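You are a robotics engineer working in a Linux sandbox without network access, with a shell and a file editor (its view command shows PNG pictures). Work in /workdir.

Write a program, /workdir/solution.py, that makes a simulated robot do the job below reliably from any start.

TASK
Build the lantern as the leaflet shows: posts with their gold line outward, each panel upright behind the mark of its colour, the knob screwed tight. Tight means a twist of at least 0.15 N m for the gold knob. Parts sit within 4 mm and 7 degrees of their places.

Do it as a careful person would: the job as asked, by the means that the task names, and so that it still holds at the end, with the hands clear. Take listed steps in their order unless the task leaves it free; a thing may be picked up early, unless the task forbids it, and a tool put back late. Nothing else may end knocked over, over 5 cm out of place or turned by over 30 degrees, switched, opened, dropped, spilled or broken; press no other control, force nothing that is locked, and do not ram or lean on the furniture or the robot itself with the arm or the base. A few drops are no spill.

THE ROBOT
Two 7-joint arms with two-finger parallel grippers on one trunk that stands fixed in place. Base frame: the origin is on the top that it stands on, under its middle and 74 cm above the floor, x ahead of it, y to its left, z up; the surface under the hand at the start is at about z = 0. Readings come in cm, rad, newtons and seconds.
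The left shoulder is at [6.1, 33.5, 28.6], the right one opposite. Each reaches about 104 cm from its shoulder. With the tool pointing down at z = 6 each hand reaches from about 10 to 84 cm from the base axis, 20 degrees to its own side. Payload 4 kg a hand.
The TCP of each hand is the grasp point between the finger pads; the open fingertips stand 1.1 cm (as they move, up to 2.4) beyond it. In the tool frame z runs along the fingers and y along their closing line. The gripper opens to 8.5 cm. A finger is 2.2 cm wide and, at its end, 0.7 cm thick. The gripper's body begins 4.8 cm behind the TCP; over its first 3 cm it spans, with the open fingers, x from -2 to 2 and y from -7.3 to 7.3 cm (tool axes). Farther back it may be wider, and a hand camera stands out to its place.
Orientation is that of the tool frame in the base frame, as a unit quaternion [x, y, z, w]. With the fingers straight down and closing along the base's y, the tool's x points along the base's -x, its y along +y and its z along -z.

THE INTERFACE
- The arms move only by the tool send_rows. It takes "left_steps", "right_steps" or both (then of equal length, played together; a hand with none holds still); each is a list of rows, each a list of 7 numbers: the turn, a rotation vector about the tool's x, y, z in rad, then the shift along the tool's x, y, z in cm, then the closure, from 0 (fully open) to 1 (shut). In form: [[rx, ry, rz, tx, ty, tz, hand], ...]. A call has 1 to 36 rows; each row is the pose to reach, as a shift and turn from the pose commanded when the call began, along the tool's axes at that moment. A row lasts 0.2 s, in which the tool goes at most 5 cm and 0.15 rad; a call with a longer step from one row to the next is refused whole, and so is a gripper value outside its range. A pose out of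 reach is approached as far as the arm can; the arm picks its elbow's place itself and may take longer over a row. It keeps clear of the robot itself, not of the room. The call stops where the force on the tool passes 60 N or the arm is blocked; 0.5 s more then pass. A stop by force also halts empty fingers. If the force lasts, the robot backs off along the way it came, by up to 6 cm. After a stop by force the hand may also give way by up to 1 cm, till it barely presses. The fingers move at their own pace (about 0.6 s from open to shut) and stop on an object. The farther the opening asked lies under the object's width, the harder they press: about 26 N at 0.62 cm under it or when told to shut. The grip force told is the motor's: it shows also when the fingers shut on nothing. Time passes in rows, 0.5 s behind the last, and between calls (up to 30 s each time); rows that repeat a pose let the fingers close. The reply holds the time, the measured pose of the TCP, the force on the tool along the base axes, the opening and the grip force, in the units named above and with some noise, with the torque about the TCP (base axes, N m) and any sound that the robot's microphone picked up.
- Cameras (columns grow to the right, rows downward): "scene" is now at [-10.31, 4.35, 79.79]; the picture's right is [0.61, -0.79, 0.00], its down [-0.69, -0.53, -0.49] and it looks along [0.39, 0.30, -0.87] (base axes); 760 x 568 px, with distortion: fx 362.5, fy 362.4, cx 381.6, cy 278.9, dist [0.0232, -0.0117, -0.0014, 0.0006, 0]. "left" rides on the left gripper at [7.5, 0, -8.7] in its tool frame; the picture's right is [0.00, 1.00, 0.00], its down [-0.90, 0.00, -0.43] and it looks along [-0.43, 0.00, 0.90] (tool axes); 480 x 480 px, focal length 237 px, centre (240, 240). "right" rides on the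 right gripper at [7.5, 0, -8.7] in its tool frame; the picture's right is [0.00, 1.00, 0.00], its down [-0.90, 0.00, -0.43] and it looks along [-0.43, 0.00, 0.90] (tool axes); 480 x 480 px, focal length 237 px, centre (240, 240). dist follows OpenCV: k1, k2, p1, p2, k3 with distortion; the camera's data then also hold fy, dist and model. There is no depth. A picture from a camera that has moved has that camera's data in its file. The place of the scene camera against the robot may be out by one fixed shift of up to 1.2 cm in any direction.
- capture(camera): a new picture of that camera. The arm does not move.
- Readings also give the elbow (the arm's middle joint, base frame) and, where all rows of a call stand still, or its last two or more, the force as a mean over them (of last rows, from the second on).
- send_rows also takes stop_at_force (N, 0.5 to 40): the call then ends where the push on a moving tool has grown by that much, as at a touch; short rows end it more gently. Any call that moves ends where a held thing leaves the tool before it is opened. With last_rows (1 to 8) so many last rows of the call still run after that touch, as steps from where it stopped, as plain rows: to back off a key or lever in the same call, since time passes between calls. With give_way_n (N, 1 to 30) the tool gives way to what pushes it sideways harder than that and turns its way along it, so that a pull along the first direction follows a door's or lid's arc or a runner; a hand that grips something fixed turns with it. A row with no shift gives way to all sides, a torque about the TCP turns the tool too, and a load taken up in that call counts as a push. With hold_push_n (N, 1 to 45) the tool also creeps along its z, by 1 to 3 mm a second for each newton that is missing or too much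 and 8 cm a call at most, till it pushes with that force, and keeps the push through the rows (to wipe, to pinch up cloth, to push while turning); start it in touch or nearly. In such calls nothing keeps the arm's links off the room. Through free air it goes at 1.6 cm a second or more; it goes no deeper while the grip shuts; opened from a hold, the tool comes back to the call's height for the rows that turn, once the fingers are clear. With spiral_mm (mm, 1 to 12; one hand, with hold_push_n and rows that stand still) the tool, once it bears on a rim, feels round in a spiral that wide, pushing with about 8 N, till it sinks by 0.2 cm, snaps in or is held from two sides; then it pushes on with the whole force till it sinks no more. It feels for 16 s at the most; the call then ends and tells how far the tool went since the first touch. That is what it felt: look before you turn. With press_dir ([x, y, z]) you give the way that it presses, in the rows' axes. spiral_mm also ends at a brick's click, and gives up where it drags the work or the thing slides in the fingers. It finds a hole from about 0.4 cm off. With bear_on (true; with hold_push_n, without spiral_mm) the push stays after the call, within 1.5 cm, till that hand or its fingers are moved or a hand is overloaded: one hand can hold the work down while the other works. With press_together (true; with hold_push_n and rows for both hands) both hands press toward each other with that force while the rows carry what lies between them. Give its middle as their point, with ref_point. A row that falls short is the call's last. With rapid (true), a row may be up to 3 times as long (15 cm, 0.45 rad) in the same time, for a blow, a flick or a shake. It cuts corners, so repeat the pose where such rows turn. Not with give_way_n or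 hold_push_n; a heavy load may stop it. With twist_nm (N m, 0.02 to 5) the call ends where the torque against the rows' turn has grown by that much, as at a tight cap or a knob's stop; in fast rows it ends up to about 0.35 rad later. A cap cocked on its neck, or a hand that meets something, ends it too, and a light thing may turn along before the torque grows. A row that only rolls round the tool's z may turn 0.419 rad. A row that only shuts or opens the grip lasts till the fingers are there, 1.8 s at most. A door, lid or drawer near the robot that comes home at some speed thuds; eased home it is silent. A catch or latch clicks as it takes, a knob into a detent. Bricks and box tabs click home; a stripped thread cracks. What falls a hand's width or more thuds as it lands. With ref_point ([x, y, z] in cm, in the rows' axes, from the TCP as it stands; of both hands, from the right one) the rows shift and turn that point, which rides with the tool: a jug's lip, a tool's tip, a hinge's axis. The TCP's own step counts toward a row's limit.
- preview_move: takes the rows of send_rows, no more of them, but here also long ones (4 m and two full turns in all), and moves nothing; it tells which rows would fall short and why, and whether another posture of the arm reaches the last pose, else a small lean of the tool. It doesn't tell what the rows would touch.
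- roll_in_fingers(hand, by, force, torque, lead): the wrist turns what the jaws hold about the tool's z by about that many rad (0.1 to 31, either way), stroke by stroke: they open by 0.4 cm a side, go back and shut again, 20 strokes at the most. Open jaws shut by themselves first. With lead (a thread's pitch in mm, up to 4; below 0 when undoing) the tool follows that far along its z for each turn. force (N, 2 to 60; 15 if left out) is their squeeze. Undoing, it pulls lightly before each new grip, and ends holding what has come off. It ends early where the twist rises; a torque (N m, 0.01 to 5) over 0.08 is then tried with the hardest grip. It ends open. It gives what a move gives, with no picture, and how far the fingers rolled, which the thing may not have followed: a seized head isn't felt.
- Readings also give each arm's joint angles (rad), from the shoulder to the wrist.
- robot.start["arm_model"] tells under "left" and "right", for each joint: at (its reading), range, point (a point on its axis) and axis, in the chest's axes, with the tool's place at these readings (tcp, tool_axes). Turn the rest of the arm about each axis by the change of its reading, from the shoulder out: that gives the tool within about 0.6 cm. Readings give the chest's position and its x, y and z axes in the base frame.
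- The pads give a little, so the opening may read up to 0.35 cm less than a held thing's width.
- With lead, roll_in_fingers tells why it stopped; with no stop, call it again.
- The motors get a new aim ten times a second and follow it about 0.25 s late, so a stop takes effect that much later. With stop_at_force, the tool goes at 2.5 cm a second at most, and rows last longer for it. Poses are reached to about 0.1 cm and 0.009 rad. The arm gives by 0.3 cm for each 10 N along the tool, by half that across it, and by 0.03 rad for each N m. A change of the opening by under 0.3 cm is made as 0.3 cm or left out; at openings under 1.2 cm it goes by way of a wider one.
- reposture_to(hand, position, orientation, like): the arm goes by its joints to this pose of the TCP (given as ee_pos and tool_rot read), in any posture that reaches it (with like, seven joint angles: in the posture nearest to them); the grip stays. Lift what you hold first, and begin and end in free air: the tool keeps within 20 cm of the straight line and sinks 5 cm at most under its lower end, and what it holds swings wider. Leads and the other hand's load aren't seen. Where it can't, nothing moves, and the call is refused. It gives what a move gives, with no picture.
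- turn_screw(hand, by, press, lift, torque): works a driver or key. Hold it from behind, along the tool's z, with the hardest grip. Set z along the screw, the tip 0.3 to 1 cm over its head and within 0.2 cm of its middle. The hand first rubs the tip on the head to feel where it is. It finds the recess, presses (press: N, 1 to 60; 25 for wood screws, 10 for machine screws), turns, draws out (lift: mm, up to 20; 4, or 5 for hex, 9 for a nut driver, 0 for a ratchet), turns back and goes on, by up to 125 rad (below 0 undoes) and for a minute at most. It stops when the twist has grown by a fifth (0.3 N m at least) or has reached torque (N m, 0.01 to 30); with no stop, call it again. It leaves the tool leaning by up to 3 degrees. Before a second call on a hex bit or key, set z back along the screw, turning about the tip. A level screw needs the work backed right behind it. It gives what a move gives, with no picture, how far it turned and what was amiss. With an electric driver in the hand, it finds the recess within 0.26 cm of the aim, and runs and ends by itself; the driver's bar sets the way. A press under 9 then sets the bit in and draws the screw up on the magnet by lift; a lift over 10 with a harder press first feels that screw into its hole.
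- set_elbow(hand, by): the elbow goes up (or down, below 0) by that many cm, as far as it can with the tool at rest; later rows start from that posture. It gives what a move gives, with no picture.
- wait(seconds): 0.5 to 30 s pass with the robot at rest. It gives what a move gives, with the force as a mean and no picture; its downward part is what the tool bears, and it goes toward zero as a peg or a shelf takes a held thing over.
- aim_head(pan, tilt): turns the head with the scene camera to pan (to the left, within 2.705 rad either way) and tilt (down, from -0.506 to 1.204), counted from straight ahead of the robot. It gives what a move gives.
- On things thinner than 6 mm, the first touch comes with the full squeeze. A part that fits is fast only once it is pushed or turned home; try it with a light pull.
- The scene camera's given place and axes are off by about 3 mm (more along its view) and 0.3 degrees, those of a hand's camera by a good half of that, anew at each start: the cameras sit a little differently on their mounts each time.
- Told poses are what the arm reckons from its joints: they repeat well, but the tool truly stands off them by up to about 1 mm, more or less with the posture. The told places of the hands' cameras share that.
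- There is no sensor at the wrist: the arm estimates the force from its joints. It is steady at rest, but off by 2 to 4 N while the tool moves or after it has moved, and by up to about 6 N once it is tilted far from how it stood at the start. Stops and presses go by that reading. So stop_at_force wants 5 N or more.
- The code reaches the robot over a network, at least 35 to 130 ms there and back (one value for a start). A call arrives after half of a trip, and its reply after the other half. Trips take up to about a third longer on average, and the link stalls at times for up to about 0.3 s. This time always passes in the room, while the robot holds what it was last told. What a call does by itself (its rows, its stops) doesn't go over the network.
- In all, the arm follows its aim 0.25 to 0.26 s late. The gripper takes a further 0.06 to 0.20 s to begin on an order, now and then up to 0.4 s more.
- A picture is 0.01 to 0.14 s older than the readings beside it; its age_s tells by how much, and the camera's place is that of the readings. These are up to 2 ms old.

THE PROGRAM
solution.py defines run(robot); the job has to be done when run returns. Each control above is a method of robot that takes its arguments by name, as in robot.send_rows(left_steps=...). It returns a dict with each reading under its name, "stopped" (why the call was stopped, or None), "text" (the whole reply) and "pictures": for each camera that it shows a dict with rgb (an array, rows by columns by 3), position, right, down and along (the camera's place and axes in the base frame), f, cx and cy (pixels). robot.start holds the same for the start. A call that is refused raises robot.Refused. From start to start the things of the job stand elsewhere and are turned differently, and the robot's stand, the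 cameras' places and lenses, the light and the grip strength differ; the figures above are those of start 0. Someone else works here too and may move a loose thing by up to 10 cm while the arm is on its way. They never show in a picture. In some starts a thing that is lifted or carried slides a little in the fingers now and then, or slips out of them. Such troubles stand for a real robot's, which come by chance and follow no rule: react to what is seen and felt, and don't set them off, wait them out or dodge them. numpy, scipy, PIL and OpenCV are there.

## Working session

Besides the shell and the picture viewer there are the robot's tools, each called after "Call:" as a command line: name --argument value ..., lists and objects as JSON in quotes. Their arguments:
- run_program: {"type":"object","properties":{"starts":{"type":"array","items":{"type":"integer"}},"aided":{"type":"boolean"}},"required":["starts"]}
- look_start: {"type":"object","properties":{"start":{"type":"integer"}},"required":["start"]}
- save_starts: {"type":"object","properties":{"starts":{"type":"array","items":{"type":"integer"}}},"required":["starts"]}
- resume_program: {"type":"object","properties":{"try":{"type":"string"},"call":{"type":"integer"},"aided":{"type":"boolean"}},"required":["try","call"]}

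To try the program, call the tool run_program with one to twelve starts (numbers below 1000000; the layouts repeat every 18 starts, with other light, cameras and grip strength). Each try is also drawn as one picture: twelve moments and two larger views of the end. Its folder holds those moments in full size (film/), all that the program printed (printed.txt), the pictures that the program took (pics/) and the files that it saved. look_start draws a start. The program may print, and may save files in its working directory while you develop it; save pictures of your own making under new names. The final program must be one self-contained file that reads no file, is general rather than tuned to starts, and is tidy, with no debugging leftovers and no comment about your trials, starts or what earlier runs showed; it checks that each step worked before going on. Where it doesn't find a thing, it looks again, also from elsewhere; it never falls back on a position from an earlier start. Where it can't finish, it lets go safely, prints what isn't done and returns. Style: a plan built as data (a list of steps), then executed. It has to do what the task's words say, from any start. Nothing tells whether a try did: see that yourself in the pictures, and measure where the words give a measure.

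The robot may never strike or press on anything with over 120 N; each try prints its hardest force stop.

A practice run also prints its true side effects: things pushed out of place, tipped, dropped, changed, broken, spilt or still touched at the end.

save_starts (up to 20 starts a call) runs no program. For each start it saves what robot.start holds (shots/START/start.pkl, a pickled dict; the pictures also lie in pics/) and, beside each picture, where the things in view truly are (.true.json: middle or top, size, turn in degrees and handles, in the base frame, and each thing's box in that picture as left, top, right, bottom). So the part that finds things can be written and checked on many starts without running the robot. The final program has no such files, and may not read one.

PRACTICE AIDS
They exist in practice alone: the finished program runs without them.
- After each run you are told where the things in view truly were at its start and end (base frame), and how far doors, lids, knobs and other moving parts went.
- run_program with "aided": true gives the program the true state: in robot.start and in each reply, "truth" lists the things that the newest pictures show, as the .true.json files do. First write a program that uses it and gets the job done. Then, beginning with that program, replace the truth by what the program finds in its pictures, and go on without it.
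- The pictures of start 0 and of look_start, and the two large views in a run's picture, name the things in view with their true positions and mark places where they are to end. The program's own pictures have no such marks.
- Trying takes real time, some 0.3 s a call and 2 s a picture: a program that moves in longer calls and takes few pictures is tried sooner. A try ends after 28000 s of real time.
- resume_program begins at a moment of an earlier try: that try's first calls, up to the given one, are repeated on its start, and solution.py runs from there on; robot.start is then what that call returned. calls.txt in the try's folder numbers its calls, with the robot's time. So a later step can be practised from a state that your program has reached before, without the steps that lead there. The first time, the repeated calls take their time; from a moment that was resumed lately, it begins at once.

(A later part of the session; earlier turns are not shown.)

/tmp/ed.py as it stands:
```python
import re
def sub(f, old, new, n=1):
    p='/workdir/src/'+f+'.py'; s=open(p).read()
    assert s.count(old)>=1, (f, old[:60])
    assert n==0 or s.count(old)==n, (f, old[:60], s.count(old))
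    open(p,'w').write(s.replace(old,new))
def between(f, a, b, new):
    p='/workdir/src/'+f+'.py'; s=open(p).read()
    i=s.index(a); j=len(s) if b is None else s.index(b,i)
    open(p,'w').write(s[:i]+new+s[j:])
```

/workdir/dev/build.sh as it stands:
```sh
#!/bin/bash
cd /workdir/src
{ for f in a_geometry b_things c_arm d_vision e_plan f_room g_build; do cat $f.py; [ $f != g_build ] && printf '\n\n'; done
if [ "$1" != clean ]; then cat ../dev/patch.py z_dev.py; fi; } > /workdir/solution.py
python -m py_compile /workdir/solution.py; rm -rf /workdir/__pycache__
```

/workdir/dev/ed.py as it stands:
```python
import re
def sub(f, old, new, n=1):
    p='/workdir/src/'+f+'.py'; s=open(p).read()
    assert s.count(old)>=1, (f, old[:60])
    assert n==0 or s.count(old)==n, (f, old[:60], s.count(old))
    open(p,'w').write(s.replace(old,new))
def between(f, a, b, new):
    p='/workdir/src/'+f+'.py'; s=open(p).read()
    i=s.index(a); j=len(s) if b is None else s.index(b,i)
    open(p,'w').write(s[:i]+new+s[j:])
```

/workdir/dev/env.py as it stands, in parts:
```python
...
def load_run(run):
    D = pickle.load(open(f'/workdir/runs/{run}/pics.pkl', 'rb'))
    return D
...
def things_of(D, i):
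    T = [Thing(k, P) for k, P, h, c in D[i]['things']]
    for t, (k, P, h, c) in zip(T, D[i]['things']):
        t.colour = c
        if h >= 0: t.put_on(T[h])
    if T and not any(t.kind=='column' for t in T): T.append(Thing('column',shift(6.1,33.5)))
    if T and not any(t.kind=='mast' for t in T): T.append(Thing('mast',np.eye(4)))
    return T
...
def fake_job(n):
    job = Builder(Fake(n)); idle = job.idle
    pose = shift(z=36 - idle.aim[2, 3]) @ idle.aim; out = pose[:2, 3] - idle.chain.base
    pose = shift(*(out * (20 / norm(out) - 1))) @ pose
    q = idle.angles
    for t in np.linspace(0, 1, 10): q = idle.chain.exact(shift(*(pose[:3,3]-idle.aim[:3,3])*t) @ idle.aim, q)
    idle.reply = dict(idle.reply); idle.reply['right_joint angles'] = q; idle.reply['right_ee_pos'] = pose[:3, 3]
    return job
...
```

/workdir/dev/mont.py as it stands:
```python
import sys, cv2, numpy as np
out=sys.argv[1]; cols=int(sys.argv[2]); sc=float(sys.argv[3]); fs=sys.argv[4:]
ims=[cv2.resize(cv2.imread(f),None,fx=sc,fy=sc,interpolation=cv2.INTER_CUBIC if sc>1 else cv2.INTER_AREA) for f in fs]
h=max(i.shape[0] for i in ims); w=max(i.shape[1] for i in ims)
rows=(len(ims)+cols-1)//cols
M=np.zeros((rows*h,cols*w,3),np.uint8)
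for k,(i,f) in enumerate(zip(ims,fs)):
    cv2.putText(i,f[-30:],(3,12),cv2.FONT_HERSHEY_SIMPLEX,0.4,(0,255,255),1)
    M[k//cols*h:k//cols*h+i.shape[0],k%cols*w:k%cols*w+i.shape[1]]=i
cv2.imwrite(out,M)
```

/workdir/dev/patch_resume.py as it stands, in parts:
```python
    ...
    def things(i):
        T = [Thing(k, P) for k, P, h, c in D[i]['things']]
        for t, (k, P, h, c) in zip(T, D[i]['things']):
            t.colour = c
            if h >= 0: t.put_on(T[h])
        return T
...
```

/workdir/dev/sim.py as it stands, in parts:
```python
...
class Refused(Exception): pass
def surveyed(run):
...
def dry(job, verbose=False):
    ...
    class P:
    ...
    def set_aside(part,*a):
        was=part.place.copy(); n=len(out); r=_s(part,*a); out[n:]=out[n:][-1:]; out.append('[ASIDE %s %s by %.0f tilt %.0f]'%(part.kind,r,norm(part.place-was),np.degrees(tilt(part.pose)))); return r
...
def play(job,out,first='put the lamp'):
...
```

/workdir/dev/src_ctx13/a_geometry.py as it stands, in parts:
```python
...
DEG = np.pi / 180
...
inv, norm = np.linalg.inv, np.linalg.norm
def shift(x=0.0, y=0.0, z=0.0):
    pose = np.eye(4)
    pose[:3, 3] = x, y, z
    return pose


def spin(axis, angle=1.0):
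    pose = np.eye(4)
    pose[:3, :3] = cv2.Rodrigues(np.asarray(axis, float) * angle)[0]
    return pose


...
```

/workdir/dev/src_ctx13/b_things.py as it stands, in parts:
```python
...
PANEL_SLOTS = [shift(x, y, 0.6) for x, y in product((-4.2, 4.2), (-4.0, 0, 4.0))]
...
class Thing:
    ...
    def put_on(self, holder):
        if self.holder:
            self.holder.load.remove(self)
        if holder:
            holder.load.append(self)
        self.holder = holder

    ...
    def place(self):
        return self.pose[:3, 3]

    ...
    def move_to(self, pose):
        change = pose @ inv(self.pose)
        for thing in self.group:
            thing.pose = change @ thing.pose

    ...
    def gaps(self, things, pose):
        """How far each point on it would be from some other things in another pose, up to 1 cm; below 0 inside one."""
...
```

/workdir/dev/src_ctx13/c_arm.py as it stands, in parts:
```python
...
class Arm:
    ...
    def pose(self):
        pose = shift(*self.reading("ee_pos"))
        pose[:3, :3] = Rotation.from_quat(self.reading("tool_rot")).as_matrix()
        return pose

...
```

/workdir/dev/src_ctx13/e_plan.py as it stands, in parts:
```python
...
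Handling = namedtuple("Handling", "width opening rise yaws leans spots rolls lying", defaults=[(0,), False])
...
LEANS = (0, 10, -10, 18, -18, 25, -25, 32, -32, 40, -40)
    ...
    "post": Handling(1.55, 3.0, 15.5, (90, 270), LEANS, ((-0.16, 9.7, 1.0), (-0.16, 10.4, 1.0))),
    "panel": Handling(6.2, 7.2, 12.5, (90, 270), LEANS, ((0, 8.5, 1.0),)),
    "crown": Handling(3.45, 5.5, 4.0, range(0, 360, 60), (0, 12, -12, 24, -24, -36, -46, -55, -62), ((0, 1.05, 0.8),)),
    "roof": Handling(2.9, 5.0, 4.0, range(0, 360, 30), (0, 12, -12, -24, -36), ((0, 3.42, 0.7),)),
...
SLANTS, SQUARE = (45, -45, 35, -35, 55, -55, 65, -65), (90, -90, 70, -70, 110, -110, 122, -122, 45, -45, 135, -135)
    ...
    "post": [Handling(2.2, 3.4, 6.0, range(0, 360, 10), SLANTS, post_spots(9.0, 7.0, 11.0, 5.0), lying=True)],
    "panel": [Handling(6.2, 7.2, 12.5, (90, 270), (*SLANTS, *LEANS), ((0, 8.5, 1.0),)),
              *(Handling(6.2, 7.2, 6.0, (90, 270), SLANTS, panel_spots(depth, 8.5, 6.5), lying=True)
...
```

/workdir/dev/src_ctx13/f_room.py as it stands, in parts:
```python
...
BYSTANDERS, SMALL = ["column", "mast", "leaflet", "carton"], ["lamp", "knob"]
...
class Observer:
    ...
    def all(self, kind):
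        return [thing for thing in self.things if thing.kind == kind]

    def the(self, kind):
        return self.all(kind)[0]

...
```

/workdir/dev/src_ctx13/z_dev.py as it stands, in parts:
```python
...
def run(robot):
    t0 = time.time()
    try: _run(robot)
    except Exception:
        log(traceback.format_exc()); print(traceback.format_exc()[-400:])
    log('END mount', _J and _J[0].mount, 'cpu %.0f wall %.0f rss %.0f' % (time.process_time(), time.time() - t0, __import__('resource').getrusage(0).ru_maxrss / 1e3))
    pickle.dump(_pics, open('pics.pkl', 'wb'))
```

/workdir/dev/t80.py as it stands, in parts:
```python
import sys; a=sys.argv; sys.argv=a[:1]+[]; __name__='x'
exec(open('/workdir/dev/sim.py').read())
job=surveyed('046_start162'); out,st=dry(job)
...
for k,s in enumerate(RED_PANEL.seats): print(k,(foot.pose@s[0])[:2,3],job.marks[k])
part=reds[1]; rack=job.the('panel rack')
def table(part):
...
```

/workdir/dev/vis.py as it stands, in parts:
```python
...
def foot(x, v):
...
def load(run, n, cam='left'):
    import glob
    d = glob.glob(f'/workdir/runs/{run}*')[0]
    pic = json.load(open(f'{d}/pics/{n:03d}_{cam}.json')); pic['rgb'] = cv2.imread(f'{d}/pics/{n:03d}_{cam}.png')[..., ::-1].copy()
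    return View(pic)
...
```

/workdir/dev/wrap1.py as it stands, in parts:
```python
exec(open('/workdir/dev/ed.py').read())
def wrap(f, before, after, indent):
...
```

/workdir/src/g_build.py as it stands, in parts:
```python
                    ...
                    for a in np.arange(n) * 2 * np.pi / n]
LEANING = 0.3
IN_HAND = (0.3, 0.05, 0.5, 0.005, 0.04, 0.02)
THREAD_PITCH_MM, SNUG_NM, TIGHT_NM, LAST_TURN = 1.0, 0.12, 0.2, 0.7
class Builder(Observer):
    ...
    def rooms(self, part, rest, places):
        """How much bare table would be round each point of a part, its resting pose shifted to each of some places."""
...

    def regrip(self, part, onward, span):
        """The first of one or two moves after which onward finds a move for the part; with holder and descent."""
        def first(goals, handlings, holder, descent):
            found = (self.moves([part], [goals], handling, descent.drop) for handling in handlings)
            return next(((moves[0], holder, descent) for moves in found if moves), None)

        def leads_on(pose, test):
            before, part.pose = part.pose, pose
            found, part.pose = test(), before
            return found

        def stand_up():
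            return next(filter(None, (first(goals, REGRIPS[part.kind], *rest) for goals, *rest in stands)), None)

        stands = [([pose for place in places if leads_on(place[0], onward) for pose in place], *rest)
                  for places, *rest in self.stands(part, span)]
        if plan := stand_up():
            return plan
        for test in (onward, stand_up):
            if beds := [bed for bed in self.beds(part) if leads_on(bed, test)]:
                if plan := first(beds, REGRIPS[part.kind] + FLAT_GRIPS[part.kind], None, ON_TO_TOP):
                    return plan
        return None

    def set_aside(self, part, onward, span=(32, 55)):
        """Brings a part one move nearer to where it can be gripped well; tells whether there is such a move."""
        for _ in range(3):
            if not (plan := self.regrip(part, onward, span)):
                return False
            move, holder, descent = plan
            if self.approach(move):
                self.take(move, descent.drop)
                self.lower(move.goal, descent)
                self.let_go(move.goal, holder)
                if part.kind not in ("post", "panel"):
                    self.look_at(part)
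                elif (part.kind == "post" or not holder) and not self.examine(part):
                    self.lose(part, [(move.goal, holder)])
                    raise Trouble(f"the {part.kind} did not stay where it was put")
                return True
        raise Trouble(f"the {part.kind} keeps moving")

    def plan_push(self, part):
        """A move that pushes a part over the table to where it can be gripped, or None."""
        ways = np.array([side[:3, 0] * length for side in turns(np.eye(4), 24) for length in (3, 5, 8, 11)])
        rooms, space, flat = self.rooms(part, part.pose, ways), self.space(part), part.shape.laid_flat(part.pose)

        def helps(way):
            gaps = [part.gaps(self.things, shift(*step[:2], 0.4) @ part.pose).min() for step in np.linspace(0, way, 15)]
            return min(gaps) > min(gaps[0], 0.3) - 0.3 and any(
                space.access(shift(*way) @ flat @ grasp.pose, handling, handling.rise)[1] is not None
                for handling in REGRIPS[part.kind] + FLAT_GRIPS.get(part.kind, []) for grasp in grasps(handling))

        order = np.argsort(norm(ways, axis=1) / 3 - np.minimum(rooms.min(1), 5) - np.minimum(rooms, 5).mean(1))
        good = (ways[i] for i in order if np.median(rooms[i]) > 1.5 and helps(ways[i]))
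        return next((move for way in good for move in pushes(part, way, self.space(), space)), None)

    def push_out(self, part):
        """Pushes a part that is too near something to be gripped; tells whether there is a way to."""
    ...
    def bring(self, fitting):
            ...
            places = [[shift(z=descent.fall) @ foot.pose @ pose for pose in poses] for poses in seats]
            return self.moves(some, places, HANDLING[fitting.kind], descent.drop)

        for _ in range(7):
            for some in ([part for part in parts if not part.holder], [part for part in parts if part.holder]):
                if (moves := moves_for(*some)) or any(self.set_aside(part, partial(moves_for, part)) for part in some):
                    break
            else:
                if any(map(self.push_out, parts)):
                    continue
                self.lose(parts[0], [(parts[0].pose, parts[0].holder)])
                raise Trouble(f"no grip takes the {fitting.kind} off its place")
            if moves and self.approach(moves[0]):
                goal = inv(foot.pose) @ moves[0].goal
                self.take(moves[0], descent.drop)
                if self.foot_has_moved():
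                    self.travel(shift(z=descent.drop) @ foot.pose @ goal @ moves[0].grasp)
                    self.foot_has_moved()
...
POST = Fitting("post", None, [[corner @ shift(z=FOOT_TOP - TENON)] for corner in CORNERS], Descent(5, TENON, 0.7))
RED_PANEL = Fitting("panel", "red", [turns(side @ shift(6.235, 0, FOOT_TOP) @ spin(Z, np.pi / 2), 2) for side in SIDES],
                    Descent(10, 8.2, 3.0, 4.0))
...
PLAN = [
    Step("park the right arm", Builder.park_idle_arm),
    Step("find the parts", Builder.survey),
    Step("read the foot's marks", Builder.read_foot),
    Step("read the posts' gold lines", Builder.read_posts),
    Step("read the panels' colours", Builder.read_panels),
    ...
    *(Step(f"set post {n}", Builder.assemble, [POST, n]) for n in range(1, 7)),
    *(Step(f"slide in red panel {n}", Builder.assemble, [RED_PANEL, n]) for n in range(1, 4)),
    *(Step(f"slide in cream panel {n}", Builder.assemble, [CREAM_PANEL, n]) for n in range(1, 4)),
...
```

```bash
cd /workdir; cat > /tmp/e.py <<'EOF'
exec(open('/workdir/dev/ed.py').read())
sub('g_build','''    def regrip(self, part, onward, span):''','''    def regrip(self, part, onward, span=HANDY):''')
sub('g_build','''span=(32, 55)):''','''span=HANDY):''')
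sub('g_build','''LEANING = 0.3
''','''LEANING, HANDY = 0.3, (32, 55)
''')
sub('g_build','''    def plan_push(self, part):''','''    def make_room(self, part, onward):
        """Shifts another part in the rack so that this one can go on; tells whether there is such a move."""
        others = [other for rack in self.all(part.kind + " rack") for other in rack.load if other is not part]
        return any(self.set_aside(other, lambda: onward() or self.regrip(part, onward)) for other in others)

    def plan_push(self, part):''')
sub('g_build','''                if any(map(self.push_out, parts)):
''','''                if any(self.push_out(part) or self.make_room(part, partial(moves_for, part)) for part in parts):
''')
EOF
python /tmp/e.py; cat > dev/t83.py <<'EOF'
# dry runs of the panel steps with the rack and foot shifted
import sys; a=sys.argv; sys.argv=a[:1]; __name__='x'
exec(open('/workdir/dev/sim.py').read())
run,n,spread=a[1],int(a[2]),float(a[3]); seed=int(a[4]) if len(a)>4 else 0
base=surveyed(run); T=[(t.kind,t.pose,base.things.index(t.holder) if t.holder else -1,t.colour) for t in base.things]; ov=base.overview
for trial in range(seed,seed+n):
    rng=np.random.default_rng(trial); job=fake_job(int(run.split('start')[1])%18); job.overview=ov; job.things=things_of([dict(things=T)],0)
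    job.marks=['red','cream']*3 if trial%2==0 else ['cream','red']*3
    out,st=dry(job); foot=job.the('foot'); rack=job.the('panel rack')
    l=job.the('lamp'); l.move_to(foot.pose@shift(z=2)); l.put_on(foot)
    if run.endswith('162'): foot.move_to(shift(30,47)@spin(Z,30*DEG))
    foot.move_to(shift(*rng.normal(size=2)*0.2)@foot.pose); job.foot_pose=foot.pose
    for p,s in zip(job.all('post'),POST.seats): p.move_to(foot.pose@s[0]); p.put_on(foot)
    R=rack.pose
    while True:
        d=rng.normal(size=2)*spread; rack.move_to(shift(*d)@R@spin(Z,rng.normal()*0.03*spread))
        if rack.gaps([t for t in job.things if t not in rack.group],rack.pose).min()>0.5: break
    for p,s in zip(rack.load,PANEL_SLOTS): p.move_to(rack.pose@s@spin(X,rng.choice([-2.2,0,2.2])*DEG))
    t0=time.time(); PLAN[:]=[s for s in PLAN if 'slide' in s.name]; play(job,out,'slide in red')
    ok=sum(p.kind=='panel' for p in foot.load)
    print(trial,d.round(1),'OK' if ok==6 else 'FAIL %d'%ok,'%.0fs'%(time.time()-t0),'asides',sum('True' in o for o in out),*[o for o in out if o.startswith('<<')][:1],flush=True)
EOF
timeout 550 python dev/t83.py 046_start162 8 0.15
```

```text
0 [0.1 0. ] OK 26s asides 3
1 [ 0.  -0.2] OK 26s asides 4
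2 [-0.1 -0.4] OK 55s asides 4 <<slide in red panel 3: there is no clear way for the arm>>
3 [ 0.1 -0.1] OK 28s asides 2
4 [0.2 0.1] OK 16s asides 1
5 [-0.   0.1] OK 30s asides 3
6 [-0.4 -0. ] OK 21s asides 1
7 [-0.  -0.1] OK 40s asides 3
```

```bash
cd /workdir; cat > /tmp/e.py <<'EOF'
exec(open('/workdir/dev/ed.py').read())
sub('e_plan','''    "panel": Handling(6.2, 7.2, 12.5, (90, 270), LEANS, ((0, 8.5, 1.0),)),
''','''    "panel": Handling(6.2, 7.2, 12.5, (90, 270), (*LEANS, 36, -36, 45, -45), ((0, 8.5, 1.0),)),
''')
sub('e_plan','''(90, 270), (*SLANTS, *LEANS), ((0, 8.5, 1.0),)),''','''(90, 270), (*SLANTS, 50, -50, *LEANS), ((0, 8.5, 1.0),)),''')
EOF
python /tmp/e.py; (timeout 560 python dev/t83.py 046_start162 10 0.15 > dev/o1.txt &  timeout 560 python dev/t83.py 046_start162 12 2.5 100 > dev/o2.txt; wait); cat dev/o1.txt dev/o2.txt
```

```text
0 [0.1 0. ] OK 23s asides 1
1 [ 0.  -0.2] OK 33s asides 2
2 [-0.1 -0.4] OK 22s asides 1
3 [ 0.1 -0.1] OK 32s asides 2
4 [0.2 0.1] OK 22s asides 1
5 [-0.   0.1] OK 33s asides 2
6 [-0.4 -0. ] OK 21s asides 0
7 [-0.  -0.1] OK 44s asides 3
8 [-0.2 -0.1] OK 19s asides 1
9 [-0.2  0.1] OK 31s asides 2
100 [2.  1.4] OK 18s asides 1
101 [1.5 1.9] OK 43s asides 2
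102 [ 2.2 -0.1] OK 16s asides 0
103 [-3.9 -1.8] FAIL 5 43s asides 2 <<slide in cream panel 3: no grip takes the panel off its place>>
104 [-1.6 -0. ] OK 20s asides 1
105 [2.7 0.1] OK 29s asides 3
106 [ 1.2 -0.4] OK 20s asides 1
107 [ 1.5 -1.5] OK 23s asides 0
108 [ 2.3 -1.5] OK 15s asides 1
109 [ 1.  -0.6] OK 42s asides 2
110 [ 3.1 -0.1] OK 6s asides 0
111 [ 0.3 -1.7] OK 27s asides 2
```

```bash
cd /workdir; cat > dev/mc.py <<'EOF'
# dry runs of the whole plan with small pose errors (and optionally one thing displaced)
import sys,os; a=sys.argv; sys.argv=a[:1]; __name__='x'
exec(open('/workdir/dev/sim.py').read())
runs={}
for r in sorted(glob.glob('/workdir/runs/0[34]*_start*/pics.pkl')):
    name=r.split('/')[-2]
    if os.path.getsize(r)>2e7 and 'READ_PANELS' in open(r.replace('pics.pkl','log.txt')).read(): runs[int(name.split('start')[1])%18]=name
if len(a)==1: print(runs); sys.exit()
layouts=[int(x) for x in a[1].split(',')]; trials=range(int(a[2]),int(a[3])); far=float(a[4]) if len(a)>4 else 0
for lay in layouts:
  base=surveyed(runs[lay]); T=[(t.kind,t.pose,base.things.index(t.holder) if t.holder else -1,t.colour) for t in base.things]; ov=base.overview
  D=load_run(runs[lay]); S=things_of(D,len(D)-1); del D
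  F=next(t for t in S if t.kind=='foot'); red=next((t for t in F.load if t.colour=='red'),None)
  for trial in trials:
    rng=np.random.default_rng(trial*100+lay); job=fake_job(lay); job.overview=ov; job.things=things_of([dict(things=T)],0)
    k=min(range(6),key=lambda k:norm((F.pose@RED_PANEL.seats[k][0])[:2,3]-red.place[:2])) if red else 0
    job.marks=['red','cream']*3 if k%2==0 else ['cream','red']*3
    out,st=dry(job); note=''
    loose=[t for t in job.things if not t.holder and t.kind not in BYSTANDERS]
    for t in loose: t.move_to(shift(*(t.place[:2]+rng.normal(size=2)*0.15))@spin(Z,rng.normal()*0.01)@shift(*-t.place[:2])@t.pose)
    if far:
        t=loose[rng.integers(len(loose))]; P=t.pose
        for _ in range(200):
            ang=rng.random()*7; d=np.array([np.cos(ang),np.sin(ang)])*rng.uniform(3,far); t.move_to(shift(*d)@P)
            if job.rooms(t,t.pose,np.zeros((1,3))).min()>1 and t.gaps([o for o in job.things if o not in t.group],t.pose).min()>=1 and norm(t.place[:2]-job.chain.base)>min(14,norm(P[:2,3]-job.chain.base)): break
        else: t.move_to(P); d=np.zeros(2)
        note='%s %s'%(t.kind,d.round(0))
    rack=job.the('panel rack'); job.foot_pose=job.the('foot').pose
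    for p,s in zip(rack.load,PANEL_SLOTS): p.move_to(rack.pose@s@spin(X,rng.choice([-2.2,0,2.2])*DEG))
    t0=time.time()
    try: play(job,out)
    except Exception as e: out.append('<<EXC %r>>'%e)
    ok=len(job.the('foot').load)==16 if job.all('foot') else False
    print(lay,trial,note,'OK' if ok else 'FAIL','%.0fs'%(time.time()-t0),'asides',sum('True' in o for o in out),*[o for o in out if o.startswith('<<')][-1:],flush=True)
EOF
python dev/mc.py
```

```text
{6: '039_start6', 12: '045_start156', 13: '045_start157', 14: '046_start158', 15: '046_start159', 16: '046_start160', 17: '046_start161', 0: '046_start162', 2: '039_start2', 4: '038_start4', 10: '045_start154', 11: '045_start155', 7: '037_start133', 8: '046_start152', 9: '045_start153', 1: '038_start1', 3: '038_start3', 5: '039_start5'}
```

```bash
cd /workdir; export OMP_NUM_THREADS=1 OPENBLAS_NUM_THREADS=1; (python dev/mc.py 0,2,4,6,8,10,12,14,16 0 6 > dev/o1.txt 2>&1 &  python dev/mc.py 1,3,5,7,9,11,13,15,17 0 6 > dev/o2.txt 2>&1; wait); cat dev/o1.txt dev/o2.txt | awk '{print $1,$3}' | sort -n | uniq -c | tr '\n' ';'; grep -h -E "FAIL|<<|Error" dev/o1.txt dev/o2.txt | head -30
```

```text
Still running in the background as job /tmp/bash_jobs.1000/ff5e288e68e3 (pid 11596).
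```

```bash
cd /workdir; cat dev/o1.txt dev/o2.txt | awk '{print $1,$3}' | sort -n | uniq -c | tr '\n' ';' | tr -s ' '; grep -h -E "FAIL|<<|Error" dev/o1.txt dev/o2.txt | head -30
```

```text
 6 0 OK; 6 1 OK; 6 2 OK; 6 3 OK; 6 4 OK; 6 5 OK; 6 6 OK; 6 7 OK; 6 8 OK; 6 9 OK; 6 10 OK; 5 11 OK; 2 12 OK;
```

```bash
cd /workdir; cat dev/o1.txt dev/o2.txt | awk '{print $1,$3}' | sort -n | uniq -c | tr '\n' ';' | tr -s ' '; grep -h -E "FAIL|<<|Error" dev/o1.txt dev/o2.txt | head -30; tail -qn2 dev/o1.txt dev/o2.txt
```

```text
 6 0 OK; 6 1 OK; 6 2 OK; 6 3 OK; 6 4 OK; 6 5 OK; 6 6 OK; 6 7 OK; 6 8 OK; 6 9 OK; 6 10 OK; 6 11 OK; 6 12 OK; 6 13 OK; 6 14 OK; 6 15 OK; 6 16 OK; 5 17 OK;16 4  OK 28s asides 0
16 5  OK 25s asides 0
17 3  OK 43s asides 2
17 4  OK 55s asides 2
```

```bash
cd /workdir; tail -n1 dev/o2.txt; export OMP_NUM_THREADS=1 OPENBLAS_NUM_THREADS=1; (python dev/mc.py 0,2,4,6,8,10,12,14,16 10 15 10 > dev/o3.txt 2>&1 &  python dev/mc.py 1,3,5,7,9,11,13,15,17 10 15 10 > dev/o4.txt 2>&1; wait); cat dev/o3.txt dev/o4.txt | grep -c OK; grep -h -E "FAIL|<<|Error" dev/o3.txt dev/o4.txt | head -30
```

```text
17 5  OK 45s asides 2
Still running in the background as job /tmp/bash_jobs.1000/c212b9015df1 (pid 12070).
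```

```bash
cd /workdir; cat dev/o3.txt dev/o4.txt | grep -c OK; grep -h -E "FAIL|<<|Error" dev/o3.txt dev/o4.txt | head -30; tail -qn1 dev/o3.txt dev/o4.txt
```

```text
56
7 10 lamp [ 2. -6.] FAIL 75s asides 0 <<EXC AttributeError("'Fake' object has no attribute 'capture'")>>
14 14 crown [-1.  3.] OK 25s asides 0
7 11 knob [ 7. -4.] OK 37s asides 2
```

```bash
cd /workdir; cat dev/o3.txt dev/o4.txt | grep -c OK; grep -h -E "FAIL|<<|Error" dev/o3.txt dev/o4.txt | head -30; tail -qn1 dev/o3.txt dev/o4.txt
```

```text
69
7 10 lamp [ 2. -6.] FAIL 75s asides 0 <<EXC AttributeError("'Fake' object has no attribute 'capture'")>>
7 12 lamp [ 0. -3.] FAIL 1005s asides 0 <<put the lamp over the rod: no grip takes the lamp off its place>>
16 14 post rack [ 2. -3.] OK 25s asides 0
11 10 knob [4. 6.] OK 41s asides 2
```

```bash
cd /workdir; cat dev/o3.txt dev/o4.txt | grep -c OK; cat dev/o3.txt dev/o4.txt | wc -l; grep -h -E "FAIL|<<|Error" dev/o3.txt dev/o4.txt | head -30; dev/build.sh clean; md5sum solution.py; awk 'length>120' solution.py | wc -l; rm -rf dev/src_ctx13b; cp -r src dev/src_ctx13b; diff -r dev/src_ctx13 src
```

```text
88
90
7 10 lamp [ 2. -6.] FAIL 75s asides 0 <<EXC AttributeError("'Fake' object has no attribute 'capture'")>>
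7 12 lamp [ 0. -3.] FAIL 1005s asides 0 <<put the lamp over the rod: no grip takes the lamp off its place>>
9e7b4db8e9f5372e7bd7d0c8ee9920e5  solution.py
0
diff -r dev/src_ctx13/e_plan.py src/e_plan.py
22c22
<     "panel": Handling(6.2, 7.2, 12.5, (90, 270), LEANS, ((0, 8.5, 1.0),)),
---
>     "panel": Handling(6.2, 7.2, 12.5, (90, 270), (*LEANS, 36, -36, 45, -45), ((0, 8.5, 1.0),)),
39c39
<     "panel": [Handling(6.2, 7.2, 12.5, (90, 270), (*SLANTS, *LEANS), ((0, 8.5, 1.0),)),
---
>     "panel": [Handling(6.2, 7.2, 12.5, (90, 270), (*SLANTS, 50, -50, *LEANS), ((0, 8.5, 1.0),)),
diff -r dev/src_ctx13/g_build.py src/g_build.py
12c12
< LEANING = 0.3
---
> LEANING, HANDY = 0.3, (32, 55)
218c218
<     def regrip(self, part, onward, span):
---
>     def regrip(self, part, onward, span=HANDY):
242c242
<     def set_aside(self, part, onward, span=(32, 55)):
---
>     def set_aside(self, part, onward, span=HANDY):
259a260,264
>     def make_room(self, part, onward):
>         """Shifts another part in the rack so that this one can go on; tells whether there is such a move."""
>         others = [other for rack in self.all(part.kind + " rack") for other in rack.load if other is not part]
>         return any(self.set_aside(other, lambda: onward() or self.regrip(part, onward)) for other in others)
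> 
306c311
<                 if any(map(self.push_out, parts)):
---
>                 if any(self.push_out(part) or self.make_room(part, partial(moves_for, part)) for part in parts):
```

Call:
run_program --starts '[198,216,181,182,183,184]'

```text
start 198: the program ran to its end; ended at 1735 s after 702 calls; force stops 0; side effects: none; picture: runs/050_start198/film.png
truly, at the start (base frame, cm): lantern foot middle [24.7, 40.3, 9.9], turned 29.0 degrees; lantern lamp middle [7.3, 44.2, 2.4], turned -159.0 degrees; lantern post middle [2.8, 71.4, 7.6], turned 165.0 degrees; red lantern panel middle [2.8, 19.5, 6.0], turned -82.0 degrees; lantern post middle [1.4, 66.1, 7.6], turned 165.0 degrees; cream lantern panel middle [3.9, 11.2, 6.0], turned -82.0 degrees; lantern post middle [0.0, 60.8, 7.6], turned 165.0 degrees; red lantern panel middle [6.8, 20.0, 6.0], turned -82.0 degrees; lantern post middle [7.7, 70.2, 7.6], turned 165.0 degrees; cream lantern panel middle [7.9, 11.7, 6.0], turned -82.0 degrees; lantern post middle [6.3, 64.8, 7.6], turned 165.0 degrees; red lantern panel middle [10.7, 20.6, 6.0], turned -82.0 degrees; lantern post middle [4.9, 59.5, 7.6], turned 165.0 degrees; cream lantern panel middle [11.9, 12.2, 6.0], turned -82.0 degrees; lantern crown middle [25.6, 69.9, 1.4], turned 143.0 degrees; lantern roof middle [28.6, 12.2, 2.3], turned 1.0 degrees
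truly, at the end (base frame, cm): lantern foot middle [30.0, 47.1, 9.9], turned 28.0 degrees; lantern post middle [29.8, 40.1, 7.4], turned -92.0 degrees; red lantern panel middle [23.7, 47.3, 7.4], turned 89.0 degrees; lantern post middle [36.2, 50.4, 7.4], turned 28.0 degrees; lantern post middle [23.8, 43.8, 7.4], turned -151.0 degrees; lantern post middle [36.0, 43.4, 7.4], turned -30.0 degrees; cream lantern panel middle [26.7, 41.9, 7.4], turned -32.0 degrees; red lantern panel middle [32.9, 41.6, 7.4], turned -152.0 degrees; lantern post middle [23.9, 50.8, 7.4], turned 149.0 degrees; cream lantern panel middle [36.2, 46.9, 7.4], turned -92.0 degrees; lantern crown middle [30.0, 47.1, 14.4], turned -92.0 degrees; lantern roof middle [29.9, 47.1, 16.8], turned 28.0 degrees; gold knob middle [30.0, 47.1, 20.7], turned 33.0 degrees; lantern leaflet middle [52.7, 38.1, 13.3], turned -89.0 degrees
screw the knob tight: the fingers did not close on the knob as expected
The lantern is built.

start 216: the program ran to its end; ended at 1738 s after 709 calls; force stops 0; side effects: none; picture: runs/050_start216/film.png
truly, at the start (base frame, cm): lantern foot middle [24.7, 40.3, 9.9], turned 29.0 degrees; lantern post middle [2.8, 71.4, 7.6], turned 165.0 degrees; red lantern panel middle [2.8, 19.5, 6.0], turned -82.0 degrees; lantern post middle [1.4, 66.1, 7.6], turned 165.0 degrees; cream lantern panel middle [3.9, 11.2, 6.0], turned -82.0 degrees; lantern post middle [0.0, 60.8, 7.6], turned 165.0 degrees; red lantern panel middle [6.8, 20.0, 6.0], turned -82.0 degrees; lantern post middle [7.7, 70.2, 7.6], turned 165.0 degrees; cream lantern panel middle [7.9, 11.7, 6.0], turned -82.0 degrees; lantern post middle [6.3, 64.8, 7.6], turned 165.0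 degrees; red lantern panel middle [10.7, 20.6, 6.0], turned -82.0 degrees; lantern post middle [4.9, 59.5, 7.6], turned 165.0 degrees; cream lantern panel middle [11.9, 12.2, 6.0], turned -82.0 degrees; lantern crown middle [25.6, 69.9, 1.4], turned 143.0 degrees; lantern roof middle [28.6, 12.2, 2.3], turned 1.0 degrees; gold knob middle [5.3, 50.3, 1.7], turned -93.0 degrees
truly, at the end (base frame, cm): lantern foot middle [30.1, 47.0, 9.9], turned 29.0 degrees; lantern post middle [30.0, 40.0, 7.4], turned -91.0 degrees; red lantern panel middle [23.9, 47.1, 7.4], turned 89.0 degrees; lantern post middle [24.0, 43.6, 7.4], turned -151.0 degrees; cream lantern panel middle [26.9, 41.7, 7.4], turned -31.0 degrees; lantern post middle [24.0, 50.6, 7.4], turned 150.0 degrees; lantern crown middle [30.1, 47.1, 14.4], turned -91.0 degrees; lantern roof middle [30.1, 47.1, 16.8], turned 30.0 degrees; gold knob middle [30.1, 47.0, 20.7], turned -11.0 degrees; lantern leaflet middle [52.7, 38.1, 13.3], turned -89.0 degrees
put the lamp over the rod: the lamp is not where it was
The lantern is built.

start 181: the program ran to its end; ended at 1541 s after 653 calls; force stops 0; side effects: none; picture: runs/050_start181/film.png
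truly, at the start (base frame, cm): lantern foot middle [47.2, 51.0, 9.9], turned 131.0 degrees; lantern lamp middle [56.7, 39.2, 2.4], turned 118.0 degrees; lantern post middle [56.0, 83.2, 7.6], turned 126.0 degrees; red lantern panel middle [25.5, 51.9, 6.0], turned -140.0 degrees; lantern post middle [51.6, 80.0, 7.6], turned 126.0 degrees; cream lantern panel middle [19.0, 46.5, 6.0], turned -140.0 degrees; lantern post middle [47.1, 76.8, 7.6], turned 126.0 degrees; red lantern panel middle [28.0, 48.8, 6.0], turned -140.0 degrees; lantern post middle [59.0, 79.2, 7.6], turned 126.0 degrees; cream lantern panel middle [21.6, 43.4, 6.0], turned -140.0 degrees; lantern post middle [54.5, 76.0, 7.6], turned 126.0 degrees; red lantern panel middle [30.6, 45.8, 6.0], turned -140.0 degrees; lantern post middle [50.0, 72.8, 7.6], turned 126.0 degrees; cream lantern panel middle [24.2, 40.4, 6.0], turned -140.0 degrees; lantern crown middle [65.8, 62.8, 1.4], turned -154.0 degrees; lantern roof middle [37.8, 29.0, 2.3], turned -142.0 degrees
truly, at the end (base frame, cm): lantern foot middle [47.2, 51.0, 9.9], turned 131.0 degrees; lantern post middle [51.9, 45.6, 7.4], turned -49.0 degrees; red lantern panel middle [41.3, 53.0, 7.4], turned -109.0 degrees; lantern post middle [40.3, 49.6, 7.4], turned -169.0 degrees; lantern post middle [42.5, 56.3, 7.4], turned 131.0 degrees; lantern post middle [54.1, 52.3, 7.4], turned 11.0 degrees; cream lantern panel middle [53.1, 49.0, 7.4], turned 71.0 degrees; red lantern panel middle [48.4, 44.8, 7.4], turned 11.0 degrees; lantern post middle [44.9, 44.3, 7.4], turned -109.0 degrees; cream lantern panel middle [42.6, 46.9, 7.4], turned -49.0 degrees; lantern crown middle [47.2, 51.0, 14.4], turned 131.0 degrees; lantern roof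 middle [47.2, 51.1, 16.8], turned -169.0 degrees; gold knob middle [47.2, 51.0, 20.7], turned 134.0 degrees; panel holder middle [24.9, 46.0, 1.1], turned -140.0 degrees; lantern carton middle [43.7, -4.8, 6.0], turned -132.0 degrees; lantern leaflet middle [74.8, 33.5, 13.3], turned -135.0 degrees
The lantern is built.

start 182: the program ran to its end; ended at 1524 s after 630 calls; force stops 0; side effects: none; picture: runs/050_start182/film.png
truly, at the start (base frame, cm): lantern foot middle [54.1, 48.0, 9.9], turned 44.0 degrees; lantern lamp middle [40.2, 50.8, 2.4], turned -42.0 degrees; lantern post middle [53.3, 82.7, 7.6], turned 139.0 degrees; red lantern panel middle [23.9, 47.3, 6.0], turned -126.0 degrees; lantern post middle [49.7, 78.5, 7.6], turned 139.0 degrees; cream lantern panel middle [19.0, 40.5, 6.0], turned -126.0 degrees; lantern post middle [46.0, 74.4, 7.6], turned 139.0 degrees; red lantern panel middle [27.2, 44.9, 6.0], turned -126.0 degrees; lantern post middle [57.1, 79.4, 7.6], turned 139.0 degrees; cream lantern panel middle [22.2, 38.1, 6.0], turned -126.0 degrees; lantern post middle [53.4, 75.2, 7.6], turned 139.0 degrees; red lantern panel middle [30.4, 42.6, 6.0], turned -126.0 degrees; lantern post middle [49.8, 71.1, 7.6], turned 139.0 degrees; cream lantern panel middle [25.5, 35.8, 6.0], turned -126.0 degrees; lantern crown middle [65.2, 67.3, 1.4], turned -122.0 degrees; lantern roof middle [41.9, 30.8, 2.3], turned 134.0 degrees
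truly, at the end (base frame, cm): lantern foot middle [54.1, 48.0, 9.9], turned 44.0 degrees; lantern post middle [59.1, 53.0, 7.4], turned 45.0 degrees; lantern post middle [49.0, 43.1, 7.4], turned -135.0 degrees; lantern post middle [47.3, 49.9, 7.4], turned 166.0 degrees; lantern post middle [60.9, 46.2, 7.4], turned -15.0 degrees; cream lantern panel middle [52.4, 42.0, 7.4], turned 164.0 degrees; lantern post middle [55.8, 41.2, 7.4], turned -76.0 degrees; red lantern panel middle [48.1, 46.5, 7.4], turned -76.0 degrees; cream lantern panel middle [60.1, 49.6, 7.4], turned 105.0 degrees; lantern crown middle [54.1, 48.0, 14.4], turned -135.0 degrees; lantern roof middle [54.1, 48.1, 16.8], turned 105.0 degrees; gold knob middle [54.1, 48.0, 20.7], turned 138.0 degrees; lantern leaflet middle [74.3, 31.7, 13.3], turned -136.0 degrees; lantern carton middle [43.7, -4.8, 6.0], turned -132.0 degrees; post holder middle [51.4, 77.0, 1.1], turned -131.0 degrees; panel holder middle [24.8, 41.5, 1.1], turned -126.0 degrees
The lantern is built.

start 183: the program ran to its end; ended at 1743 s after 782 calls; force stops 0; side effects: none; picture: runs/050_start183/film.png
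truly, at the start (base frame, cm): lantern foot middle [52.1, 47.7, 9.9], turned 53.0 degrees; lantern lamp middle [58.9, 62.2, 2.4], turned 121.0 degrees; lantern post middle [57.7, 83.1, 7.6], turned 132.0 degrees; red lantern panel middle [25.3, 55.3, 6.0], turned -130.0 degrees; lantern post middle [53.6, 79.4, 7.6], turned 132.0 degrees; cream lantern panel middle [19.9, 48.9, 6.0], turned -130.0 degrees; lantern post middle [49.6, 75.7, 7.6], turned 132.0 degrees; red lantern panel middle [28.4, 52.8, 6.0], turned -130.0 degrees; lantern post middle [61.1, 79.4, 7.6], turned 132.0 degrees; cream lantern panel middle [23.0, 46.3, 6.0], turned -130.0 degrees; lantern post middle [57.0, 75.7, 7.6], turned 132.0 degrees; red lantern panel middle [31.4, 50.2, 6.0], turned -130.0 degrees; lantern post middle [52.9, 72.0, 7.6], turned 132.0 degrees; cream lantern panel middle [26.0, 43.8, 6.0], turned -130.0 degrees; lantern crown middle [71.6, 71.4, 1.4], turned -126.0 degrees; lantern roof middle [29.4, 28.9, 2.3], turned -133.0 degrees
truly, at the end (base frame, cm): lantern foot middle [52.5, 46.8, 9.9], turned 48.0 degrees; lantern post middle [47.7, 41.6, 7.4], turned -132.0 degrees; cream lantern panel middle [47.8, 51.0, 7.4], turned -132.0 degrees; lantern post middle [45.5, 48.3, 7.4], turned 168.0 degrees; cream lantern panel middle [51.2, 40.7, 7.4], turned -12.0 degrees; lantern post middle [54.6, 40.1, 7.4], turned -72.0 degrees; red lantern panel middle [46.6, 44.9, 7.4], turned -72.0 degrees; lantern crown middle [52.5, 46.9, 14.4], turned -132.0 degrees; lantern roof middle [52.5, 46.9, 16.8], turned -69.0 degrees; gold knob middle [52.5, 46.8, 20.7], turned -86.0 degrees; lantern leaflet middle [69.3, 26.4, 13.3], turned -132.0 degrees; lantern carton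 middle [43.7, -4.8, 6.0], turned -132.0 degrees; panel holder middle [25.8, 49.3, 1.1], turned -130.0 degrees
put on the crown: the crown does not go into its place
The lantern is built.

start 184: the program ran to its end; ended at 1557 s after 662 calls; force stops 0; side effects: none; picture: runs/050_start184/film.png
truly, at the start (base frame, cm): lantern foot middle [52.7, 44.1, 9.9], turned -147.0 degrees; lantern lamp middle [38.8, 52.9, 2.4], turned -73.0 degrees; lantern post middle [54.7, 78.0, 7.6], turned 126.0 degrees; red lantern panel middle [25.0, 49.6, 6.0], turned -141.0 degrees; lantern post middle [50.2, 74.8, 7.6], turned 126.0 degrees; cream lantern panel middle [18.5, 44.3, 6.0], turned -141.0 degrees; lantern post middle [45.8, 71.5, 7.6], turned 126.0 degrees; red lantern panel middle [27.5, 46.5, 6.0], turned -141.0 degrees; lantern post middle [57.6, 74.0, 7.6], turned 126.0 degrees; cream lantern panel middle [21.0, 41.2, 6.0], turned -141.0 degrees; lantern post middle [53.2, 70.7, 7.6], turned 126.0 degrees; red lantern panel middle [30.0, 43.4, 6.0], turned -141.0 degrees; lantern post middle [48.8, 67.5, 7.6], turned 126.0 degrees; cream lantern panel middle [23.5, 38.1, 6.0], turned -141.0 degrees; lantern crown middle [67.5, 64.7, 1.4], turned -142.0 degrees; lantern roof middle [35.9, 27.8, 2.3], turned -141.0 degrees
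truly, at the end (base frame, cm): lantern foot middle [52.7, 44.0, 9.9], turned -148.0 degrees; lantern post middle [53.0, 37.0, 7.4], turned -88.0 degrees; lantern post middle [46.5, 47.4, 7.4], turned 152.0 degrees; cream lantern panel middle [56.0, 38.7, 7.4], turned -148.0 degrees; red lantern panel middle [49.8, 38.6, 7.4], turned -28.0 degrees; lantern post middle [46.7, 40.3, 7.4], turned -148.0 degrees; cream lantern panel middle [46.6, 43.8, 7.4], turned -88.0 degrees; lantern crown middle [52.8, 44.1, 14.4], turned -88.0 degrees; lantern roof middle [52.7, 44.1, 16.8], turned -87.0 degrees; gold knob middle [52.7, 44.0, 20.7], turned 173.0 degrees; lantern leaflet middle [69.5, 24.5, 13.3], turned -135.0 degrees; lantern carton middle [43.7, -4.8, 6.0], turned -132.0 degrees; panel holder middle [24.3, 43.8, 1.1], turned -141.0 degrees; post holder middle [51.6, 72.9, 1.1], turned -144.0 degrees
The lantern is built.
```

```bash
cd /workdir; cat > dev/caps.py <<'EOF'
import json,glob,re,sys
import numpy as np
run,lo,hi=sys.argv[1],float(sys.argv[2]),float(sys.argv[3])
calls={}
for l in open(f'/workdir/runs/{run}/calls.txt'):
    m=re.match(r'(\d+) ([\d.]+) s (\w+)',l)
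    if m: calls[int(m[1])]=(float(m[2]),m[3])
caps=[(n,t) for n,(t,c) in calls.items() if c=='capture']
pics=sorted(glob.glob(f'/workdir/runs/{run}/pics/*_left.json'),key=lambda p:int(p.split('/')[-1].split('_')[0]))[1:]
out=[]
for (n,t),p in zip(caps,pics):
    d=json.load(open(p))
    if lo<t<hi: out.append('%s(#%d t%.0f %s)'%(p.split('/')[-1].split('_')[0],n,t,','.join('%.0f'%x for x in d['position'])))
print(' '.join(out))
EOF
python dev/caps.py 050_start183 1050 1560
```

```text
554(#503 t1071 36,60,28) 556(#505 t1073 30,66,28) 562(#510 t1085 60,72,17) 564(#512 t1086 60,66,17) 573(#521 t1102 43,49,33) 575(#523 t1105 49,64,38) 577(#525 t1109 43,49,33) 579(#527 t1111 49,55,33) 694(#639 t1294 62,72,14) 705(#650 t1314 -2,55,51) 707(#652 t1316 13,56,51) 709(#654 t1319 18,56,46) 711(#656 t1322 28,47,46) 713(#658 t1324 27,44,51) 715(#660 t1327 29,26,51) 717(#662 t1330 15,18,51) 723(#667 t1353 74,74,21) 725(#669 t1354 74,68,21) 733(#677 t1369 56,51,36) 735(#679 t1371 61,36,36) 738(#682 t1376 41,57,36) 741(#685 t1383 56,51,36) 743(#687 t1386 41,45,36) 746(#690 t1390 62,36,36) 748(#692 t1395 56,51,36) 750(#694 t1398 56,66,36) 760(#703 t1424 55,50,33) 762(#705 t1426 55,44,34) 767(#710 t1436 40,26,20) 769(#712 t1438 46,26,20) 777(#720 t1453 58,55,35) 779(#722 t1455 43,60,35) 782(#725 t1460 43,70,40) 784(#727 t1466 58,54,35) 786(#729 t1469 43,49,35) 795(#737 t1492 59,56,34) 797(#739 t1494 59,62,34) 802(#744 t1504 42,64,18) 804(#746 t1506 36,64,19) 812(#754 t1520 57,53,34) 814(#756 t1522 63,59,34) 817(#759 t1526 72,47,34) 819(#761 t1532 57,53,34) 821(#763 t1534 57,47,39)
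```

```bash
cd /workdir; P=runs/050_start183/pics; python dev/mont.py dev/m1.png 3 1.0 $P/554_left.png $P/562_left.png $P/573_left.png $P/575_left.png $P/579_left.png $P/694_left.png;  sed -n '524,642p' runs/050_start183/calls.txt | awk '{printf "%s:%s ", $1,$2}' | cut -c1-900
```

```text
524:1106.9 525:1109.2 526:1111.3 527:1111.4 528:1113.1 529:1114.1 530:1121.9 531:1129.6 532:1131.3 533:1132.2 534:1133.2 535:1136.0 536:1136.9 537:1137.9 538:1140.4 539:1141.4 540:1142.4 541:1144.9 542:1145.8 543:1146.8 544:1149.3 545:1150.3 546:1151.2 547:1154.1 548:1155.1 549:1156.0 550:1158.8 551:1159.8 552:1160.8 553:1163.5 554:1164.5 555:1165.5 556:1168.3 557:1169.2 558:1170.2 559:1172.9 560:1173.9 561:1174.8 562:1177.6 563:1178.6 564:1179.5 565:1181.6 566:1182.6 567:1183.6 568:1186.2 569:1187.1 570:1188.1 571:1190.2 572:1191.2 573:1192.2 574:1194.6 575:1195.5 576:1196.5 577:1198.9 578:1199.8 579:1200.8 580:1203.7 581:1204.7 582:1205.6 583:1208.4 584:1209.4 585:1210.3 586:1213.4 587:1214.4 588:1215.3 589:1218.1 590:1219.1 591:1220.1 592:1222.3 593:1223.3 594:1224.3 595:1226.8 596:1227.8 597:1228.7 598:1231.3 599:1232.2 600:1233.2 601:1235.7 602:1236.7 603:1237.7 604:1240.0 605:1241.
```

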